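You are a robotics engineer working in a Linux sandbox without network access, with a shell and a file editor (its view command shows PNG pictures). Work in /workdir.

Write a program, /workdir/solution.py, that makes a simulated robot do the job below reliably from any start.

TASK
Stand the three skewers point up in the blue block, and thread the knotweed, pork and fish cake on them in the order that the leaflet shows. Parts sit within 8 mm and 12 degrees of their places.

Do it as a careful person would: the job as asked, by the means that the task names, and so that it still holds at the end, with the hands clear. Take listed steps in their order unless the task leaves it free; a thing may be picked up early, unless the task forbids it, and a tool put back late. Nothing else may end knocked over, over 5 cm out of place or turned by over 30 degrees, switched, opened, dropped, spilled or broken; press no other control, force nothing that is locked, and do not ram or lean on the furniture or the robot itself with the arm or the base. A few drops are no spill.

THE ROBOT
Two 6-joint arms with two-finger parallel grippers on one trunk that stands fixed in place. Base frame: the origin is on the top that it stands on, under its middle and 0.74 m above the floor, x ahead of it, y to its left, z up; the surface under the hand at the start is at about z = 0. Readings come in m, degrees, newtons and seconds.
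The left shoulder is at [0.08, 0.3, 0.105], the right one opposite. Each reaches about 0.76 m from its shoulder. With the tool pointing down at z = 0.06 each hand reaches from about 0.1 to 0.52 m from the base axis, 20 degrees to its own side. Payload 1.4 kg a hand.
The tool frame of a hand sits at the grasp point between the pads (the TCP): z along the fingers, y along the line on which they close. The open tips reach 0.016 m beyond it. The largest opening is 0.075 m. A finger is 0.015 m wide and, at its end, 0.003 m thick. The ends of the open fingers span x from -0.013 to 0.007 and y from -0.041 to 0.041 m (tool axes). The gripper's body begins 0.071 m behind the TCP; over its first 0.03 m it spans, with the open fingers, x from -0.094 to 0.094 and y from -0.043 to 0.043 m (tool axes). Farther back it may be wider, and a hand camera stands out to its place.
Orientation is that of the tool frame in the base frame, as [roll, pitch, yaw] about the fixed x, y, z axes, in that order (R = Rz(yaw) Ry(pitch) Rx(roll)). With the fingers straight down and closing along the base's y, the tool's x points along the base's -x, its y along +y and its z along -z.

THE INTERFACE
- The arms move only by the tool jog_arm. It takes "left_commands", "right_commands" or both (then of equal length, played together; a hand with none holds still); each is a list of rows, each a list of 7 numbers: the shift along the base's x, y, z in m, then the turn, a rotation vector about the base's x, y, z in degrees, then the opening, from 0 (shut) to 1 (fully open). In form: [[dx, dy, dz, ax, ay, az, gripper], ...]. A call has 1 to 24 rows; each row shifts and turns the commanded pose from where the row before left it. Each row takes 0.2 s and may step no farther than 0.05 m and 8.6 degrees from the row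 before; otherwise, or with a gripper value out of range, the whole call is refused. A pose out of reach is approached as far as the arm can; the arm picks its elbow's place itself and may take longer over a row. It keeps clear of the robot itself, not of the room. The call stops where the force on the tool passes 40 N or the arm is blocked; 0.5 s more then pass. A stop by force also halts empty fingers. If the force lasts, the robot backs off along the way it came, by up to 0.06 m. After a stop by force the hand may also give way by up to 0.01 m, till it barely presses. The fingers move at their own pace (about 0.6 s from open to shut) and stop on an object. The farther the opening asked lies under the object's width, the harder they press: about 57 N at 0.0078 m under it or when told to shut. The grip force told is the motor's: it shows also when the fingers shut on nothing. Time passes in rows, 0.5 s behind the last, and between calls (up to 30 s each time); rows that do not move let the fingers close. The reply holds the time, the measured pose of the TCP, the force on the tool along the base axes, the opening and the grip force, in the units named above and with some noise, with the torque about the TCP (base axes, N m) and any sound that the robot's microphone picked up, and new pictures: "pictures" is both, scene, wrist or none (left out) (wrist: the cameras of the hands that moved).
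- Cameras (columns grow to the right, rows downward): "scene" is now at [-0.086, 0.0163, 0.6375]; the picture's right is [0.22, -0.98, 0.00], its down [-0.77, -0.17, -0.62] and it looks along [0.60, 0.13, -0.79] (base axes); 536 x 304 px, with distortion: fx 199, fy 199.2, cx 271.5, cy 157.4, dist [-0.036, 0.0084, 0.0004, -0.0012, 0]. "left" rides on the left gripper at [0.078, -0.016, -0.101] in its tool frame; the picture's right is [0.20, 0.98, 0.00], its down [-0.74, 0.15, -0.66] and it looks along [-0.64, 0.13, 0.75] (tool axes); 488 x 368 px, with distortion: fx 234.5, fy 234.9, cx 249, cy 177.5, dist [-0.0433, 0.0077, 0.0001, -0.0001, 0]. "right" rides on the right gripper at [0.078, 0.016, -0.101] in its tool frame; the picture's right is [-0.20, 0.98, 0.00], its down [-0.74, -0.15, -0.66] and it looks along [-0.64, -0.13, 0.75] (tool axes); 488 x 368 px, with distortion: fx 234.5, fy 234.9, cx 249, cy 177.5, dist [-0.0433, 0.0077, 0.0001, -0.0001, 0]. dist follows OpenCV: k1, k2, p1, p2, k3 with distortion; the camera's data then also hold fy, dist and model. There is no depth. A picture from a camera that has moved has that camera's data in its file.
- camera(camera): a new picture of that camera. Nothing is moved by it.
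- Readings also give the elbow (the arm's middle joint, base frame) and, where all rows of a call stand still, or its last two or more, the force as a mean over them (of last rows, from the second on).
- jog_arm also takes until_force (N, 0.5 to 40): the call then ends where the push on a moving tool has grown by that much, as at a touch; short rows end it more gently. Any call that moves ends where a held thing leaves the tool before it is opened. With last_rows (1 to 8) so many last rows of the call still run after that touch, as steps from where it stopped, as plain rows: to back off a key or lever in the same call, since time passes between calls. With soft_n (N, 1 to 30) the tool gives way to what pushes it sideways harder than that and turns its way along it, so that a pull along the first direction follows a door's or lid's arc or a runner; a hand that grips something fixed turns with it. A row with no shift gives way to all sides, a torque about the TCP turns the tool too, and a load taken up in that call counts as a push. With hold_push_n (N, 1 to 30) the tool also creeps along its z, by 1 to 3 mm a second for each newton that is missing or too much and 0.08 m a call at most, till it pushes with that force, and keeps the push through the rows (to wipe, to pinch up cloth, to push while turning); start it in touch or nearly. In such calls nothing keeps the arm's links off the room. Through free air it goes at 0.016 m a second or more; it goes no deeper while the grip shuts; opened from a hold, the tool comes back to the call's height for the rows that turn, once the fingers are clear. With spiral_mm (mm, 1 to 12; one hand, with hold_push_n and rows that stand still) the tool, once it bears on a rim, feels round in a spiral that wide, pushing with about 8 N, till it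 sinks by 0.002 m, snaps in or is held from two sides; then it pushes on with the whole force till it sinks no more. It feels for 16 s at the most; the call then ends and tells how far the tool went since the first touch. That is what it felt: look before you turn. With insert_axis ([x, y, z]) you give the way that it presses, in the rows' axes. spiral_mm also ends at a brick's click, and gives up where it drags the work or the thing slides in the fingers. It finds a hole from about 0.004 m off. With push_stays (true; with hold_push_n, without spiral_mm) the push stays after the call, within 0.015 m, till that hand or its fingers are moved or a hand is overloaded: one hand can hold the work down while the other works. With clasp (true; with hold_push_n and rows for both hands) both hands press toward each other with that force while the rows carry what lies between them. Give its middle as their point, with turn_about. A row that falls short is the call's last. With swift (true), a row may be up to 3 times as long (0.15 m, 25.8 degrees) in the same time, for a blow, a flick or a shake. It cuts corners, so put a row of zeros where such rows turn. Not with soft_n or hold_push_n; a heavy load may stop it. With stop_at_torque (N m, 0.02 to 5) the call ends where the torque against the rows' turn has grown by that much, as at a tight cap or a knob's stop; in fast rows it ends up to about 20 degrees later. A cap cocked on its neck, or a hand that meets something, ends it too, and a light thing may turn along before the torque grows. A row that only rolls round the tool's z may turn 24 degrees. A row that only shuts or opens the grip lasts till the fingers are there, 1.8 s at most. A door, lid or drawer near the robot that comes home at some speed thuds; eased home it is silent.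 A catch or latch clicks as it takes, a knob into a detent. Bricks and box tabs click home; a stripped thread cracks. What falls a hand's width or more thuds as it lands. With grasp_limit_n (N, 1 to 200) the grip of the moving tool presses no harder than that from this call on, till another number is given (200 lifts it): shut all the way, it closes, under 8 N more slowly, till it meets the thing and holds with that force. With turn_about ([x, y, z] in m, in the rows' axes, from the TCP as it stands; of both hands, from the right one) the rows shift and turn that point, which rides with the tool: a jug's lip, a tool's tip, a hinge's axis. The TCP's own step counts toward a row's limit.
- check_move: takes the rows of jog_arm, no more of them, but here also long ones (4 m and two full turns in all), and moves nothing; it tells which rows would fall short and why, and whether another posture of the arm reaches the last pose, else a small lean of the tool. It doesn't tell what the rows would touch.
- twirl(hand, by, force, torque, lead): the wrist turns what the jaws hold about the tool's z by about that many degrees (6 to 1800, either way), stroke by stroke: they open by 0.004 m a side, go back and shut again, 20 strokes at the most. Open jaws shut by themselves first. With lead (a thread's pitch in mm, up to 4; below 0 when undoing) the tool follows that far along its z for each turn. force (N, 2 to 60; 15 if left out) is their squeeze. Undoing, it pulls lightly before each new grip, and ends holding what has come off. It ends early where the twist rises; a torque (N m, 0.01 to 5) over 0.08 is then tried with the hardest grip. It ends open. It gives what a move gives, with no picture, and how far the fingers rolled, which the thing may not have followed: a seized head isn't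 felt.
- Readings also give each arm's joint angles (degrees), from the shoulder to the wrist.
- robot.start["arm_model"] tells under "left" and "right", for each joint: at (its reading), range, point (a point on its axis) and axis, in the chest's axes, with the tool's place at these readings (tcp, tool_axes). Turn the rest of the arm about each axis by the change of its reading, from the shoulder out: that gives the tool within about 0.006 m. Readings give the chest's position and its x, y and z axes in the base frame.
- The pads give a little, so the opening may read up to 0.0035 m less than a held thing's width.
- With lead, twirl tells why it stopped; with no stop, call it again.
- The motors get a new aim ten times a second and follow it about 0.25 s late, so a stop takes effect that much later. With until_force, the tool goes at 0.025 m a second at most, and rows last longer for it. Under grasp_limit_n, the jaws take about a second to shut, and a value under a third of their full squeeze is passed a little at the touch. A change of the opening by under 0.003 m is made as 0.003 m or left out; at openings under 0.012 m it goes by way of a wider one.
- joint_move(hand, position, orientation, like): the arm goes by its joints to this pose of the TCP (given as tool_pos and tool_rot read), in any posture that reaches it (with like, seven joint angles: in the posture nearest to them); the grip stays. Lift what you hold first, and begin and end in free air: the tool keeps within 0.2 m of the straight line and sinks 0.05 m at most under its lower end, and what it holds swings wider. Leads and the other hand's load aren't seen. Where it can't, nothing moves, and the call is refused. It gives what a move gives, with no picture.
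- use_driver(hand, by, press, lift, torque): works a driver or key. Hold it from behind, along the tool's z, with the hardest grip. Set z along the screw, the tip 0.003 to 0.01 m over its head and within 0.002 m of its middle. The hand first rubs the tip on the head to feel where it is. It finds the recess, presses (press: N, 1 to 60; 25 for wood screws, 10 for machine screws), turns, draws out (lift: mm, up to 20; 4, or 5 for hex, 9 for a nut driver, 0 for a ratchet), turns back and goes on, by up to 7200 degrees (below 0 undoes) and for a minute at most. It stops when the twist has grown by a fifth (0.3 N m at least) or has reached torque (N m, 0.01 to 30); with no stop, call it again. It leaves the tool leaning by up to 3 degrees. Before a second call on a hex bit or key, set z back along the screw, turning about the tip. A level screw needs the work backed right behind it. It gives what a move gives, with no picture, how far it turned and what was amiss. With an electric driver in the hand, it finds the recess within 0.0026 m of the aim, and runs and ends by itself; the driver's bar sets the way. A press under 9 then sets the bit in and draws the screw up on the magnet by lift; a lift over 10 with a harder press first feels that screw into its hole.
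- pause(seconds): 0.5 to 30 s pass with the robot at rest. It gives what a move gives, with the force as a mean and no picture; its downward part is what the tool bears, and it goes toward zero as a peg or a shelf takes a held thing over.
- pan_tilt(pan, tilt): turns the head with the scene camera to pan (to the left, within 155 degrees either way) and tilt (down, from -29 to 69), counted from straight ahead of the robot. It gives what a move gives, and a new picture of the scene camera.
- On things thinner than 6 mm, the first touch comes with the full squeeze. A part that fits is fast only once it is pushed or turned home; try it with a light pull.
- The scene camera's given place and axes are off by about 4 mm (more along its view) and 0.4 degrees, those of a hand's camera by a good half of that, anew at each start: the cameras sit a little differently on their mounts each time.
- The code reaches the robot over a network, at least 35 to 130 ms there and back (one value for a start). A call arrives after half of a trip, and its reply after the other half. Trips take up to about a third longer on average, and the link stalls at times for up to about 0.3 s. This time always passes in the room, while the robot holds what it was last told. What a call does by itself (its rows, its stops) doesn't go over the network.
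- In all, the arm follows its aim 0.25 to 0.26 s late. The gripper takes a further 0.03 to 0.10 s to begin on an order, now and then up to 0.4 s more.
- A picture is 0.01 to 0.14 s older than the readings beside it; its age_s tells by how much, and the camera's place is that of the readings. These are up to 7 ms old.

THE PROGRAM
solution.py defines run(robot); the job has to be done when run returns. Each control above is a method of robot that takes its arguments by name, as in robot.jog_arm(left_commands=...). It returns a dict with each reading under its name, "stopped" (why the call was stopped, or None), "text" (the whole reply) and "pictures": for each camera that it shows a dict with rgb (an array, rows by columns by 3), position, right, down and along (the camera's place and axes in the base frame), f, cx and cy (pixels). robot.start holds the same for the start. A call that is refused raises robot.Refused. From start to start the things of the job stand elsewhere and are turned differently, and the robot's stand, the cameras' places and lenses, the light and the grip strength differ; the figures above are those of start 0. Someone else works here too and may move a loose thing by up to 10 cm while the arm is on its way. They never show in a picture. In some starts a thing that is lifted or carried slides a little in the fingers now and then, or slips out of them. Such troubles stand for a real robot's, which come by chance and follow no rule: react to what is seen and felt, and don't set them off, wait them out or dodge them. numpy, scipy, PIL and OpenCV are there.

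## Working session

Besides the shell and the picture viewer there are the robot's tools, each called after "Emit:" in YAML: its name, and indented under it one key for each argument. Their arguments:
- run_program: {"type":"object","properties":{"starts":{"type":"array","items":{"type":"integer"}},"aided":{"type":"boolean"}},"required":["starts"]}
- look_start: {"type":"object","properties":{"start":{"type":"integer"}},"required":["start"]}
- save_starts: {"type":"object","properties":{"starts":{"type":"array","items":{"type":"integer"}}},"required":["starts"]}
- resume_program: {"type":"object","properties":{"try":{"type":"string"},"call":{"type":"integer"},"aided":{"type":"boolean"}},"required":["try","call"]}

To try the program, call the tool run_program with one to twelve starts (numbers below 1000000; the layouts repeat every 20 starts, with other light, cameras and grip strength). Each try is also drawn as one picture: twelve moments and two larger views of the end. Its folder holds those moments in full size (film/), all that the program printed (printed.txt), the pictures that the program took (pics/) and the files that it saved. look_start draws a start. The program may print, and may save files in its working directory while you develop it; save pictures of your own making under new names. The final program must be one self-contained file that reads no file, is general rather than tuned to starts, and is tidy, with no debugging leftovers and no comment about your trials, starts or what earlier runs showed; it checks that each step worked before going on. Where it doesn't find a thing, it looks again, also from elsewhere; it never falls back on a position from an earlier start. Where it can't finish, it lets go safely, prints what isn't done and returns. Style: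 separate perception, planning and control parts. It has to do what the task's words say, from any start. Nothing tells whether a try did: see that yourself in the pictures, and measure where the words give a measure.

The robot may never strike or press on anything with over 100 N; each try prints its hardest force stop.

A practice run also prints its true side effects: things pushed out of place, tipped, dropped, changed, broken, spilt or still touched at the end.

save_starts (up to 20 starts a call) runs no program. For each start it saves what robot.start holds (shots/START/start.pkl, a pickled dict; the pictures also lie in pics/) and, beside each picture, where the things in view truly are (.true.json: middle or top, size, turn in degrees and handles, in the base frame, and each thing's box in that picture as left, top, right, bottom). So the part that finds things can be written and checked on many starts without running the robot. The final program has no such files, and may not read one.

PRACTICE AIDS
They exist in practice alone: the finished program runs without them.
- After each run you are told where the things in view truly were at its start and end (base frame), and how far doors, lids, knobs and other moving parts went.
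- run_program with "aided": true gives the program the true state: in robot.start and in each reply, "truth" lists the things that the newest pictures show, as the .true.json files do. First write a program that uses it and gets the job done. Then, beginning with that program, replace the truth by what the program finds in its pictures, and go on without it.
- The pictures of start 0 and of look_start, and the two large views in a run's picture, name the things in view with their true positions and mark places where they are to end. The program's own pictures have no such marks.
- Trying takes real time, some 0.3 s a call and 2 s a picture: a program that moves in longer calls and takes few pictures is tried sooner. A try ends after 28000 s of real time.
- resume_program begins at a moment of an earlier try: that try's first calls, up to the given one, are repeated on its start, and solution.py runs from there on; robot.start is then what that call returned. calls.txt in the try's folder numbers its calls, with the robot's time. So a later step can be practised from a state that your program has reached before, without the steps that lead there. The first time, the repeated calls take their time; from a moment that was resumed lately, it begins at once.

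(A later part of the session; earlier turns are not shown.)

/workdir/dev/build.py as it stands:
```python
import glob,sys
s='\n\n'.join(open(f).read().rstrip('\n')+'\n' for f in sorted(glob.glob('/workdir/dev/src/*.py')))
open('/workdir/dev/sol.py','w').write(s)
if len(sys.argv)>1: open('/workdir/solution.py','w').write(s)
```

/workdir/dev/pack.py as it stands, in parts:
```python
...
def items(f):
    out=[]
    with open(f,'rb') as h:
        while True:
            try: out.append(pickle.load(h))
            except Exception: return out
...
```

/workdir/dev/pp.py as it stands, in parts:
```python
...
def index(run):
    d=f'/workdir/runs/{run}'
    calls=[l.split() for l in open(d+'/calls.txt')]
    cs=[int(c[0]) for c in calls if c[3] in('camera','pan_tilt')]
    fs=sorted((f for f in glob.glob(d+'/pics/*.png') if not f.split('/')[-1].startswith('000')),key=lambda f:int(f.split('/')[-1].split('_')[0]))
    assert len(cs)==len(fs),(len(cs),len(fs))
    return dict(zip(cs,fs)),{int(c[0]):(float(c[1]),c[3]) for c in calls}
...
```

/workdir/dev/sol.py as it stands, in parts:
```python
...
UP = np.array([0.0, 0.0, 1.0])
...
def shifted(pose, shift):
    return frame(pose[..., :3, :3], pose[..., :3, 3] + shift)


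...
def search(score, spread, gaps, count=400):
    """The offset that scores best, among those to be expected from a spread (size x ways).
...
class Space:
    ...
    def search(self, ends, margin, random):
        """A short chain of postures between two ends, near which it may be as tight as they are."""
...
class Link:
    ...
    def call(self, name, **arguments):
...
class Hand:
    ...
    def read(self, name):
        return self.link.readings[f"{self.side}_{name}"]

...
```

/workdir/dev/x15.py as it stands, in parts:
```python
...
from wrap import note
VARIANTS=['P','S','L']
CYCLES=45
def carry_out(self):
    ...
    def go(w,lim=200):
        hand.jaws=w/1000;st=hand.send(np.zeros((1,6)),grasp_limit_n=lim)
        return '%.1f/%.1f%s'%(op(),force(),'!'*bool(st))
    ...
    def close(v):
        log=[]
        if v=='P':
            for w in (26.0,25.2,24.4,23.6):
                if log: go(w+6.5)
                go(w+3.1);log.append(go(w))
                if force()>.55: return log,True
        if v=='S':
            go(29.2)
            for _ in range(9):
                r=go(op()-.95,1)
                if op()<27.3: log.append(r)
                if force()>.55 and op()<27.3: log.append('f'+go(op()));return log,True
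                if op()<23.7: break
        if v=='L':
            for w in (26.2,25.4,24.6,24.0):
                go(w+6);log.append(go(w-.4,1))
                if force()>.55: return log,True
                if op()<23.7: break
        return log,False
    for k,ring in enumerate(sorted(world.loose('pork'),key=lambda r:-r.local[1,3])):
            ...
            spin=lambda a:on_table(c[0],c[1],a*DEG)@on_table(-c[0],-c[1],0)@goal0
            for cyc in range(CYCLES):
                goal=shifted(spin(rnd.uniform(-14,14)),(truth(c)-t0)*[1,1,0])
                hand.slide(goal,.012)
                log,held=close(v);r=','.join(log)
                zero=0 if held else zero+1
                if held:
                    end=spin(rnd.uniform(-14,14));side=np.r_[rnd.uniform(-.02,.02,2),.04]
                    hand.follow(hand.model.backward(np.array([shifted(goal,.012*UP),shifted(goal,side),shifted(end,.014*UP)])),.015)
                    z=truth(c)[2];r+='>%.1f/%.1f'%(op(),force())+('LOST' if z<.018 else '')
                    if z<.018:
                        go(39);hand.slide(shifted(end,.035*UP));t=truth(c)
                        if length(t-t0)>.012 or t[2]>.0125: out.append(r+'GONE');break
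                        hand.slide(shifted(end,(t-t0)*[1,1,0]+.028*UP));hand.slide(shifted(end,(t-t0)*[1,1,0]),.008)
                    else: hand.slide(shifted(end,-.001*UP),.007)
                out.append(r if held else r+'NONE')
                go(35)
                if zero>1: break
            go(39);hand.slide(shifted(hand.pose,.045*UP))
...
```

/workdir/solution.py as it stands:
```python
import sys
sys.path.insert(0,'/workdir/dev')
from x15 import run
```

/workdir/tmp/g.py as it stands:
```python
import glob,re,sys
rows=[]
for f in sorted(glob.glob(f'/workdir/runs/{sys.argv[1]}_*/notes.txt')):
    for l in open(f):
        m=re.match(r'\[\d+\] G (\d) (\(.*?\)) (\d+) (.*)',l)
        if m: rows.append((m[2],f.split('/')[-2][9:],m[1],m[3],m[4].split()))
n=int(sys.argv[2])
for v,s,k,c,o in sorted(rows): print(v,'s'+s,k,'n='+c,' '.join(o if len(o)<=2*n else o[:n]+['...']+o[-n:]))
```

```bash
cd /workdir; python3 tmp/g.py 031 30 | grep '^(L)' | cut -c1-1900
```

```text
(L) s12 2 n=45 25.0/1.0>25.0/1.1 25.0/0.3,24.1/1.3>24.6/2.6 25.6/1.4>25.6/1.3 25.0/1.3>25.0/1.7 25.2/1.1>25.2/1.8 25.2/0.8>25.2/0.6 26.5/0.4,24.8/0.9>24.8/1.3 25.0/0.4,24.1/1.6>24.1/1.5 25.4/1.0>25.4/1.0 26.5/0.1,24.6/1.0>24.6/0.3 25.6/1.0>25.8/1.6 25.0/1.5>25.0/1.3 25.0/1.1>25.0/0.4 25.0/0.4,24.1/1.1>24.4/1.7 25.4/1.1>25.4/1.2 25.6/1.6>25.6/1.3 24.8/1.4>25.0/2.6 25.2/1.6>25.2/2.2 25.2/1.4>25.2/0.6 25.2/0.5,24.6/2.0>24.6/1.1 24.8/1.3>24.8/1.2 25.0/1.3>25.0/0.8 25.2/0.6>25.2/1.0 25.2/0.2,25.2/0.0,23.5/1.9>23.9/3.5 25.2/0.5,24.4/1.6>24.4/1.1 25.4/0.1,25.4/0.1,24.6/1.2>25.0/3.1 25.2/0.9>25.2/1.4 26.0/0.1,24.4/2.1>24.6/2.9 25.4/0.6>25.4/0.9 25.6/1.1>25.6/0.8 25.0/1.2>25.0/1.5 25.2/1.5>25.2/1.4 25.0/0.9>25.0/0.1 25.2/1.6>25.2/1.5 25.2/0.2,24.6/2.8>24.8/3.8 24.8/1.6>24.8/1.1 25.0/1.2>25.0/1.6 25.2/1.6>25.2/0.6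 25.2/0.0,24.4/1.6>24.4/1.2 26.5/0.1,24.6/1.7>24.6/1.0 25.8/0.8!>25.8/0.8 25.0/1.6>25.0/1.4 25.2/0.5,24.4/1.3>24.4/0.9 25.6/1.5>25.4/1.1 25.4/0.1,25.4/0.2,23.7/1.2>23.9/3.2
(L) s14 2 n=45 24.8/5.1>23.5/0.0LOST 24.8/0.7>25.0/2.0 25.2/1.1>25.2/1.7 25.4/1.3>25.4/1.2 26.5/0.5,24.8/1.3!>24.8/1.0 25.0/1.4>25.0/1.1 25.2/1.1>25.2/1.2 25.2/0.7>25.2/0.4 25.4/0.9>25.2/0.3LOST 25.4/1.2>25.4/1.2 25.6/1.5>25.6/1.3 25.6/0.2,25.0/1.0>25.0/1.2 25.2/1.3>25.2/1.0 25.2/1.9>25.2/1.7 25.2/0.2,24.6/0.6>24.6/1.4 25.0/1.2>24.8/1.1 26.0/1.3>25.8/0.5 25.2/1.7>25.2/0.8 25.4/1.1>25.2/0.8 25.4/0.6>25.4/0.4 25.6/1.5>25.6/1.0 25.8/0.9>25.8/0.8 25.0/1.1>25.0/1.0 25.2/0.9>25.2/1.2 25.4/2.0>25.4/0.9 25.6/1.5>25.6/0.9 24.8/1.0>24.8/0.6 25.8/0.1,25.0/0.6>25.0/0.5 25.2/1.6>25.2/0.9 25.2/0.3,25.4/2.0>25.2/0.0LOST 25.2/0.6>25.2/1.0 25.4/0.5,24.8/0.7>24.6/0.1LOST 25.6/0.6>25.6/0.9 25.0/1.8>25.0/1.8 25.2/1.4>25.2/1.5 25.2/0.2,24.6/1.1>24.6/0.5 25.4/0.8>25.4/0.2LOST 25.6/1.4>25.6/1.1 25.2/1.7>25.2/1.4 25.2/1.7>25.2/1.2 25.4/0.7>25.4/0.7 25.4/0.5,25.0/2.3>24.8/1.6 25.0/1.4>25.0/1.2 26.0/0.9>26.0/1.4 25.2/0.8>25.2/0.4LOST
(L) s15 0 n=45 25.2/0.7>25.2/0.3 26.4/1.3>26.4/0.7 25.6/0.7>25.6/0.6 24.6/0.8>24.6/1.5 24.8/1.6>24.8/0.9 25.2/1.6>25.2/0.4 25.4/1.4>25.2/0.9 25.4/1.5>25.4/0.7 26.6/0.2,25.2/0.7>25.2/1.0 25.4/0.8>25.4/1.2 26.4/0.1,25.4/0.6>25.4/0.6 25.6/0.3,25.8/1.5>25.8/1.2 25.0/1.3>25.0/0.8 25.2/0.9>25.2/0.9 25.2/1.6>25.2/1.0 25.6/1.0>25.6/0.9 25.6/0.0,24.8/1.6>24.8/1.6 24.8/0.8>24.8/0.3 25.2/1.4>25.2/0.9 26.2/0.1,24.4/1.8>24.4/2.2 25.8/2.0>25.6/0.8 24.8/0.8>24.8/0.7 25.2/1.3>25.2/1.1 26.4/1.1>26.4/0.8 25.6/1.1>25.6/1.2 24.8/1.7>24.8/1.4 25.8/1.0>26.0/1.0 25.2/0.6>24.8/0.4LOST 25.2/1.1>25.2/1.4 25.2/0.9>25.2/1.4 25.4/1.3>25.4/0.7 25.6/1.2>25.2/0.4LOST 25.2/0.2,24.6/1.3>24.6/2.0 24.8/0.7>25.0/0.9 25.2/1.6>25.2/1.5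 25.2/0.7>25.2/1.2 25.6/1.5>25.6/1.7 25.6/1.4>25.6/1.1 25.8/1.3>25.8/1.8 25.2/2.1>25.2/0.9 25.2/1.0>25.2/1.2 25.6/2.0>25.6/1.2 24.8/1.5>24.8/1.7 25.0/1.6>25.0/1.1 25.2/0.9>25.2/1.3
(L) s16 2 n=44 25.5/1.2>25.5/1.0 25.5/0.1,25.5/0.1,23.8/1.8>23.8/2.1 25.8/0.6>25.8/0.5 24.9/1.2>24.9/1.2 26.0/0.8>26.0/0.4 25.2/1.1>25.2/1.0 25.2/0.2,25.2/0.2,24.4/1.8>24.4/1.9 24.6/0.7>24.9/1.4 25.8/0.8>25.8/0.4 25.8/0.2,23.5/2.7>23.2/1.8 26.3/0.7>25.2/0.0LOST 25.5/0.9>25.5/1.3 26.3/0.0,24.6/1.0>24.9/2.4 24.9/1.0>24.9/0.5 25.2/0.3,24.4/1.3>24.4/1.8 25.5/1.3>25.5/1.3 25.5/0.0,25.5/0.1,24.6/0.0,23.0/2.0>23.0/1.1 25.5/0.2!,24.9/1.4>24.9/0.9 25.2/0.5,25.2/0.4,23.5/2.0>23.5/1.3 23.8/1.1!>24.1/2.1LOST 26.3/0.0,24.4/1.1>24.4/1.6 24.1/2.1>24.1/0.7LOST 25.5/1.6>25.2/0.7 25.5/1.8>25.5/0.7 26.3/0.9>23.8/0.1LOST 24.9/0.1,24.4/2.3>24.4/3.0 24.6/0.7>24.9/1.4 25.8/0.5!,25.2/0.6>25.2/1.2 26.0/0.7>26.0/0.0LOST 26.0/0.1,25.2/0.6>25.2/0.0LOST 25.2/0.0,24.6/1.7>24.6/3.2 26.0/1.0>25.8/1.1 25.2/0.6>25.2/1.0 26.0/0.1,25.2/1.4>25.2/1.5 25.5/0.3,24.9/0.8>24.9/1.7 25.8/0.9>25.8/0.0LOST 24.9/1.0>24.9/1.4 24.9/0.3,24.9/0.0,23.0/3.1>22.4/1.6 26.3/0.1,24.6/1.9>24.9/2.7 26.0/0.7>26.0/0.9 26.3/0.6>26.3/0.0 25.5/1.0>25.5/0.5 25.8/0.5,25.8/1.1>25.2/0.0LOST 26.3/0.1,24.4/0.0,24.4/0.1,21.8/1.3>22.1/0.1LOSTGONE
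(L) s18 0 n=27 25.0/0.5,24.6/2.0>25.0/2.6 25.6/0.0,25.0/2.1>25.0/1.2 25.0/0.6>25.0/0.5 26.2/0.9>26.2/1.0 25.3/1.1>25.3/1.0 25.6/1.2>25.6/1.0 25.0/1.4>25.0/1.4 25.3/1.6>25.0/0.7 25.3/0.3,24.6/0.6>24.6/1.3 25.0/2.0>25.0/1.2 25.0/1.5>25.0/1.2 25.3/0.8>25.3/1.2 25.3/0.9>25.6/1.5 25.6/0.5,25.0/1.7>25.0/1.3 25.3/1.1>25.0/1.7 25.0/0.0,24.6/0.9>24.6/0.7 25.9/1.1!>25.9/1.3 25.0/0.4,24.6/2.3>24.6/3.0 25.0/0.8>25.0/0.8 25.3/1.9>25.0/1.0 25.3/0.8>25.0/0.0LOST 25.3/0.4,24.6/1.8>24.3/1.4 25.0/0.5,24.3/1.9>24.3/1.3 25.3/0.3,25.3/0.1,23.7/1.7>24.0/4.8 25.0/1.2>25.0/1.8 25.3/1.2>25.3/1.3 25.3/0.6>25.3/0.3LOSTGONE
(L) s25 2 n=4 26.5/10.2>25.6/1.6 25.8/0.4,25.0/1.4>25.0/1.3 25.2/1.3>25.2/0.7 25.4/1.6>25.2/0.1LOSTGONE
(L) s3 2 n=18 25.2/1.2>25.2/1.4 25.2/1.6>25.2/0.6 25.5/1.0>25.5/1.3 25.5/0.0,24.8/1.9>24.8/2.0 25.2/2.0>25.2/1.1 25.2/0.4,24.5/0.7>24.8/1.7 25.2/1.2>25.2/1.0 25.2/0.1,24.5/2.4>24.8/3.4 24.8/1.2>24.8/1.2 25.2/0.9>25.2/0.1LOST 25.2/1.2>25.2/1.5 25.5/1.0>25.5/1.0 25.5/0.1,25.5/0.0,23.8/1.6>23.8/1.5 25.8/0.1,25.2/1.2>25.2/0.7 25.2/1.0>25.2/0.3LOST 26.2/0.1,24.5/2.1>24.5/1.1 25.5/0.7>25.5/0.4LOST 25.8/0.5,24.8/1.2>24.8/0.3LOSTGONE
(L) s47 0 n=45 25.1/0.9>25.0/0.1LOST 25.2/0.6>25.2/0.7 26.3/0.5,24.6/1.4>24.5/1.5 24.7/1.1>24.7/0.8 25.0/0.2,25.1/0.8!>25.0/0.6 25.1/0.5,24.6/2.2>24.6/3.1 25.0/1.5>24.8/1.6 25.0/0.5,25.1/0.4,22.6/2.8>22.6/2.0 25.7/0.6>25.7/1.2 25.8/0.9!>25.8/0.6 26.0/0.6>26.0/0.1 25.0/0.7>25.3/1.4 25.3/0.3,24.5/0.5,24.7/0.8>24.7/0.7 24.8/0.2,25.0/0.8>25.0/1.0 26.2/0.2,24.2/1.1>24.7/2.9 24.8/0.9>25.0/1.9 25.1/1.6>25.0/1.0 25.2/1.1>25.1/0.8 26.2/0.1,25.2/0.7>25.2/0.4 25.4/2.0>25.4/0.6 25.4/0.4,24.7/1.0!>24.7/1.5 25.0/1.2>25.0/0.5 25.1/0.9>25.0/0.8 25.3/0.7>25.3/0.8 25.3/0.1,24.5/1.0>24.5/1.0 25.0/1.2>25.0/2.1 25.9/0.1,25.0/0.6>25.0/0.4LOST 26.2/1.1>26.2/0.6 25.4/1.3>25.4/1.3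 23.9/1.5>24.0/0.3LOST 25.0/0.1,24.1/0.5,23.6/1.5>23.8/2.8 24.8/1.1>24.8/1.3 25.9/0.7>26.0/1.2 26.0/0.0,24.2/0.8>24.2/0.9 25.4/0.3,24.6/1.3>24.6/1.0 24.8/1.8>24.8/1.5 25.0/1.0>25.0/0.6 25.1/0.1,24.2/0.8>24.7/2.5 25.0/0.8>25.0/1.4 25.1/1.1>25.0/0.4LOST 26.2/0.5,24.2/1.3>24.2/1.3 26.3/0.0,25.4/0.4,23.8/1.5>23.6/1.0 24.8/1.4>24.8/1.2 25.0/0.6>25.0/1.7 25.1/0.1,24.2/1.1>24.5/2.2
(L) s9 0 n=15 25.1/0.0,25.1/0.1,22.6/3.4>25.5/0.1LOST 26.4/0.1,24.5/0.7>24.5/0.9 24.9/2.1>24.9/1.3 25.1/1.8>25.1/1.2 25.3/1.6>25.3/1.1 25.6/0.9>25.5/1.4 25.6/0.9>25.6/1.0 24.9/0.6>24.9/1.4 25.1/1.3>25.1/1.3 26.2/0.9>26.2/0.7 25.3/0.0,25.3/0.1,23.6/2.0>23.6/1.3 25.6/1.2>25.6/0.3 24.9/1.9>24.9/1.4 25.1/1.0>25.1/1.2 25.1/0.1,25.1/0.0,22.8/4.2>22.2/0.1LOSTGONE
```

```bash
cd /workdir; cat > tmp/l.py <<'E'
import glob,re,sys,collections
import numpy as np
R=collections.defaultdict(list)
for f in sorted(glob.glob(f'/workdir/runs/{sys.argv[1]}_*/notes.txt')):
    for l in open(f):
        m=re.match(r'\[\d+\] G (\d) (\(.*?\)) (\d+) (.*)',l)
        if m:
            prev=False
            for i,t in enumerate(m[4].split()):
                q=re.search(r'([\d.]+)/([\d.]+)!?>([\d.]+)/([\d.]+)(LOST)?',t)
                if q: R[m[2]].append((float(q[1]),float(q[2]),float(q[3]),float(q[4]),bool(q[5]),t.count(','),i,prev));prev=bool(q[5])
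for v,r in R.items():
    r=np.array(r,float);print(v,len(r),'lost',r[:,4].sum(),'first',(r[:,6]==0).sum(),r[r[:,6]==0,4].sum(),'afterloss',r[:,7].sum(),r[r[:,7]==1,4].sum())
    for lo,hi in((0,24.2),(24.2,24.75),(24.75,25.15),(25.15,25.7),(25.7,30)):
        print('  op',lo,hi,end=': ')
        for a,b in((0,.95),(.95,1.45),(1.45,2.5),(2.5,20)):
            k=(r[:,0]>lo)&(r[:,0]<=hi)&(r[:,1]>a)&(r[:,1]<=b);print('%d/%d'%(r[k,4].sum(),k.sum()),end='  ')
        print()
E
python3 tmp/l.py 031; grep -l "lost their load\|missed the pork\|pork" runs/02[35]_*/printed.txt | while read f; do echo $f; cat $f | head -8; done
```

```text
(P) 106 lost 17.0 first 6 1.0 afterloss 15.0 2.0
  op 0 24.2: 0/1  0/7  2/7  0/0  
  op 24.2 24.75: 0/2  0/6  1/10  0/1  
  op 24.75 25.15: 3/7  0/2  1/5  0/1  
  op 25.15 25.7: 4/11  2/6  0/5  0/0  
  op 25.7 30: 4/21  0/11  0/3  0/0  
(S) 134 lost 16.0 first 9 1.0 afterloss 13.0 0.0
  op 0 24.2: 4/13  0/13  0/37  1/20  
  op 24.2 24.75: 0/4  0/2  0/0  0/1  
  op 24.75 25.15: 0/0  0/3  1/4  0/0  
  op 25.15 25.7: 4/11  0/5  0/2  0/0  
  op 25.7 30: 1/7  0/5  0/1  0/0  
(L) 288 lost 30.0 first 9 3.0 afterloss 24.0 3.0
  op 0 24.2: 0/2  2/8  2/12  2/5  
  op 24.2 24.75: 0/9  0/13  0/17  0/1  
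  op 24.75 25.15: 3/21  2/33  0/21  1/1  
  op 25.15 25.7: 9/39  2/45  2/32  0/0  
  op 25.7 30: 4/17  1/9  0/2  0/1  
runs/023_start24/printed.txt
Setback: the block or the holder is not where it was.
Setback: the pork cannot be threaded as it is held.
Setback: the pork cannot be threaded as it is held.
Setback: the pork cannot be threaded as it is held.
Setback: the pork cannot be threaded as it is held.
Setback: the pork cannot be threaded as it is held.
Setback: the pork cannot be threaded as it is held.
Setback: the pork cannot be threaded as it is held.
runs/025_start46/printed.txt
Setback: the fingers have lost their load.
Setback: the knotweed is not as it was.
Setback: the leaflet, the block and the holder are not all in sight.
Setback: the leaflet, the block and the holder are not all in sight.
Setback: the leaflet, the block and the holder are not all in sight.
Setback: the leaflet, the block and the holder are not all in sight.
Setback: the leaflet, the block and the holder are not all in sight.
Setback: the leaflet, the block and the holder are not all in sight.
runs/025_start48/printed.txt
Setback: the left arm does not get to its goal.
Setback: the left arm does not get to its goal.
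Setback: the knotweed has turned in the fingers.
Setback: the knotweed has turned in the fingers.
Setback: the skewer is not to be seen.
Setback: the skewer is not to be seen.
Setback: the skewer is not to be seen.
Setback: the skewer is not to be seen.
runs/025_start50/printed.txt
Setback: the fingers have lost their load.
Done.
```

```bash
cd /workdir; cat dev/wrap.py
```

```text
"""Development wrapper: logs calls, fits and steps."""
import resource,sys,pickle,time,traceback,os,gzip
sys.path.insert(0,'/workdir/dev')
import sol
from sol import *
np.set_printoptions(precision=1,suppress=True,linewidth=200)
class Rec:
    def __init__(s,robot): s.robot=robot;s.start=robot.start;s.Refused=robot.Refused;s.log=[];s.t=0;s.pics=0;s.out=open('log.stream','wb');pickle.dump(robot.start,s.out)
    def __getattr__(s,n):
        def f(**a):
            t=time.time();r=getattr(s.robot,n)(**a);s.t+=time.time()-t;s.log.append((n,a,{k:v for k,v in r.items() if k!='pictures'}));s.pics+=len(r.get('pictures',()));pickle.dump((n,a,r),s.out);s.out.flush()
            if r.get('stopped'): note('STOP',r['stopped'])
            for l in r.get('text','').split('\n'):
                if 'out of reach' in l or 'sound' in l or 'heard' in l: note('TEXT',l[:200])
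            return r
        return f
F=None;REC=None;JOB=None;FITS=[]
def note(*a):
    print(f'[{len(REC.log)}]',*a,file=F,flush=True)
def mm(T): return np.r_[T[:3,3]*1000]
def hook(cls,name,after=None,before=None):
    old=getattr(cls,name,None)
    if old is None: return
    def f(*a,**k):
        if before: before(*a,**k)
        r=old(*a,**k)
        if after: after(r,*a,**k)
        return r
    setattr(cls,name,f)
def keep(tag,pics,solid,pose,m):
    pickle.dump((len(REC.log),tag,[(p.camera,np.clip(p.rgb,0,255).astype(np.uint8),p.pose,p.focus,p.centre,p.cover.astype(np.float16)) for p in pics],solid,pose,m),FITS);FITS.flush()
def tl(T): return 'tilt %.0f az %.0f'%(np.degrees(np.arccos(np.clip(-T[2,2],-1,1))),np.degrees(heading(-T[:3,0])))
def held_after(m,w,pics,hand):
    t=w.held(hand);P=w.pose(t);B=inverse(w.carrier('block'))@P;keep('held',pics,t.kind,P,m)
    note('  held',t.kind,'m %.2f'%m,'tool',mm(t.local),'ang %.1f'%np.degrees(np.arctan2(t.local[0,2],-t.local[2,2])),'block',mm(B),'lean',np.degrees(B[:2,2]),'spin %.1f'%np.degrees(wrap(heading(B[:3,0]),np.pi)) if t.kind=='skewer' else '','F',hand.read('wrist_force'),'op',hand.opening,hand.read('grasp_force'))
def standing_after(m,w,pics,sk):
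    keep('stand',pics,'skewer',w.pose(sk),m);note('  stand m %.2f'%m,'tip',apply(sk.local,[0,0,.15])*1000)
def rings(w): return ' '.join(f'{t.kind[0]}{"S" if abs(t.local[2,2])>.7 else "L"}{t.local[0,3]*1000:.0f},{t.local[1,3]*1000:.0f}:{t.match*100:.0f}' for t in w.loose(*RING_SIZE))
LAST=[None]
def install():
    hook(World,'note_held',held_after);hook(World,'note_standing',standing_after)
    of=sol.fit
    def fit(*a,**k):
        LAST[0]=of(*a,**k);return LAST[0]
    sol.fit=fit
    hook(World,'note_threaded',lambda r,w,pics,st,least:(keep('stack',pics,st.wanted[len(st.rings)-bool(r)],*LAST[0]),note('  stack',r,'m %.2f'%LAST[0][1],mm(inverse(w.carrier('block'))@LAST[0][0]))))
    hook(World,'note_lying',lambda r,w,pics,sk:(keep('lying',pics,'skewer',sk.local,LAST[0][1]),note('  lying',r,mm(sk.local),sk.local[:3,2]*100)))
    hook(World,'holder_match',lambda r,w,p:note('  holder m %.2f'%r))
    hook(Job,'scan_trays',lambda r,j:note('  rings',rings(j.world)))
    hook(Job,'find_skewer',before=lambda j:note('FIND SKEWER'))
    hook(Job,'put_back',before=lambda j,h:note('PUT BACK'))
    hook(Job,'holds_next_ring',before=lambda j,h:note('INSPECT'))
    hook(World,'read_card',lambda r,w,p:note('card',r and [''.join(k[0] for k in s) for s in r]))
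    hook(Survey,'add',lambda r,s,p,h:r and note('  astray',p.camera,r))
    hook(Job,'approach',before=lambda j,p:note('PICK',p.hand.side,p.thing.kind,mm(j.world.pose(p.thing)),tl(j.world.pose(p.thing)@p.grasp),'rating %.4f'%p.rating,'open',round(p.opening,3),'m %.2f'%p.thing.match))
    hook(Hand,'grip',lambda r,h,k:note('  grasped',h.opening,h.read('grasp_force')))
    hook(Job,'bring',lambda r,j,h,poses,pts:note('  watcher',mm(j.world.other(h).pose),tl(j.world.other(h).pose),'dist %.0f'%(1000*length(apply(j.world.other(h).pose,j.world.other(h).lens[:3,3])-pts.mean(0))),'worker',tl(poses[0]),'down to %.0f'%(poses[-1][2,3]*1000)))
    hook(World,'note_twist',lambda r,w,p,sk:note('  twist to %.1f'%np.degrees(wrap(heading((inverse(w.carrier('block'))@w.pose(sk))[:3,0]),np.pi))))
    hook(Job,'take_stock',before=lambda j:note('TAKE STOCK'))
    hook(Hand,'feel_for_hole',before=lambda h:note('  SPIRAL'))
    hook(Job,'__init__',lambda r,j,robot:globals().update(JOB=j))
    def pr(*a): note('PRINT',*a);print(f'[{len(REC.log)}]',*a)
    sol.print=pr
def run(robot):
    global F,REC,FITS
    FITS=open('fits.stream','wb');F=open('notes.txt','w');REC=Rec(robot);install();t=time.time();c=time.process_time()
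    try: sol.run(REC)
    except Exception: traceback.print_exc(file=F);print(traceback.format_exc()[-700:])
    finally:
        print('wall %.0f sim %.0f cpu %.0f calls %d pics %d'%(time.time()-t,REC.t,time.process_time()-c,len(REC.log),REC.pics),'MB',resource.getrusage(resource.RUSAGE_SELF).ru_maxrss//1024)
        F.close()
```

```bash
cd /workdir; python3 - <<'E'
s=open('dev/x15.py').read()
s=s.replace("VARIANTS=['P','S','L']","VARIANTS=['A','B']").replace("CYCLES=45","CYCLES=32")
a=s.index("        if v=='P':");b=s.index("        return log,False")
s=s[:a]+"""        for w in (25.3,25.3,25.3,24.7,24.7):
            go(w+9);log.append(go(w-.4,{'A':1,'B':3}[v]))
            if force()>.55 and (op()-force()/7.3<24.85 or w<25): return log,True
            if op()<23.7: break
"""+s[b:]
s=s.replace("""np.array([shifted(goal,.012*UP),shifted(goal,side),shifted(end,.014*UP)])),.015)
""","""np.array([shifted(goal,.012*UP),shifted(goal,side),shifted(end,.014*UP)])),.015)
                    r+='~%.1f'%force();self.link.call('pause',seconds=8)
""")
s=s.replace("go(35)\n","go(39)\n")
open('dev/x16.py','w').write(s)
E
sed -n 28,62p dev/x16.py; printf "import sys\nsys.path.insert(0,'/workdir/dev')\nfrom x16 import run\n" > solution.py; python3 dev/build.py
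```

```text
            go(w+9);log.append(go(w-.4,{'A':1,'B':3}[v]))
            if force()>.55 and (op()-force()/7.3<24.85 or w<25): return log,True
            if op()<23.7: break
        return log,False
    for k,ring in enumerate(sorted(world.loose('pork'),key=lambda r:-r.local[1,3])):
        v=VARIANTS[(index+k)%len(VARIANTS)];out=[];zero=0
        try:
            poses=dict(ring_grasps(ring.local))[int(rnd.choice([20,30]))];g=ring_gaps(world,hand,ring,poses,.039)
            best=np.argsort(-(np.minimum(g,.006)-strain(hand,poses)))[0]
            pick=Pick(0,hand,ring,inverse(ring.local)@poses[best],.039,RING_LIFT);pl=ring.local
            world.note_rings(self.approach(pick));goal0=shifted(poses[best],(ring.local-pl)[:3,3])
            c=ring.local[:3,3];t0=truth(c)
            hand.slide(shifted(goal0,.03*UP));hand.slide(goal0,.008);hand.settle(goal0,PAD,.001,2)
            spin=lambda a:on_table(c[0],c[1],a*DEG)@on_table(-c[0],-c[1],0)@goal0
            for cyc in range(CYCLES):
                goal=shifted(spin(rnd.uniform(-14,14)),(truth(c)-t0)*[1,1,0])
                hand.slide(goal,.012)
                log,held=close(v);r=','.join(log)
                zero=0 if held else zero+1
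                if held:
                    end=spin(rnd.uniform(-14,14));side=np.r_[rnd.uniform(-.02,.02,2),.04]
                    hand.follow(hand.model.backward(np.array([shifted(goal,.012*UP),shifted(goal,side),shifted(end,.014*UP)])),.015)
                    r+='~%.1f'%force();self.link.call('pause',seconds=8)
                    z=truth(c)[2];r+='>%.1f/%.1f'%(op(),force())+('LOST' if z<.018 else '')
                    if z<.018:
                        go(39);hand.slide(shifted(end,.035*UP));t=truth(c)
                        if length(t-t0)>.012 or t[2]>.0125: out.append(r+'GONE');break
                        hand.slide(shifted(end,(t-t0)*[1,1,0]+.028*UP));hand.slide(shifted(end,(t-t0)*[1,1,0]),.008)
                    else: hand.slide(shifted(end,-.001*UP),.007)
                out.append(r if held else r+'NONE')
                go(39)
                if zero>1: break
            go(39);hand.slide(shifted(hand.pose,.045*UP))
        except Setback as e: note('G SET',e)
        note('G',k,'(%s)'%v,len(out),*out)
```

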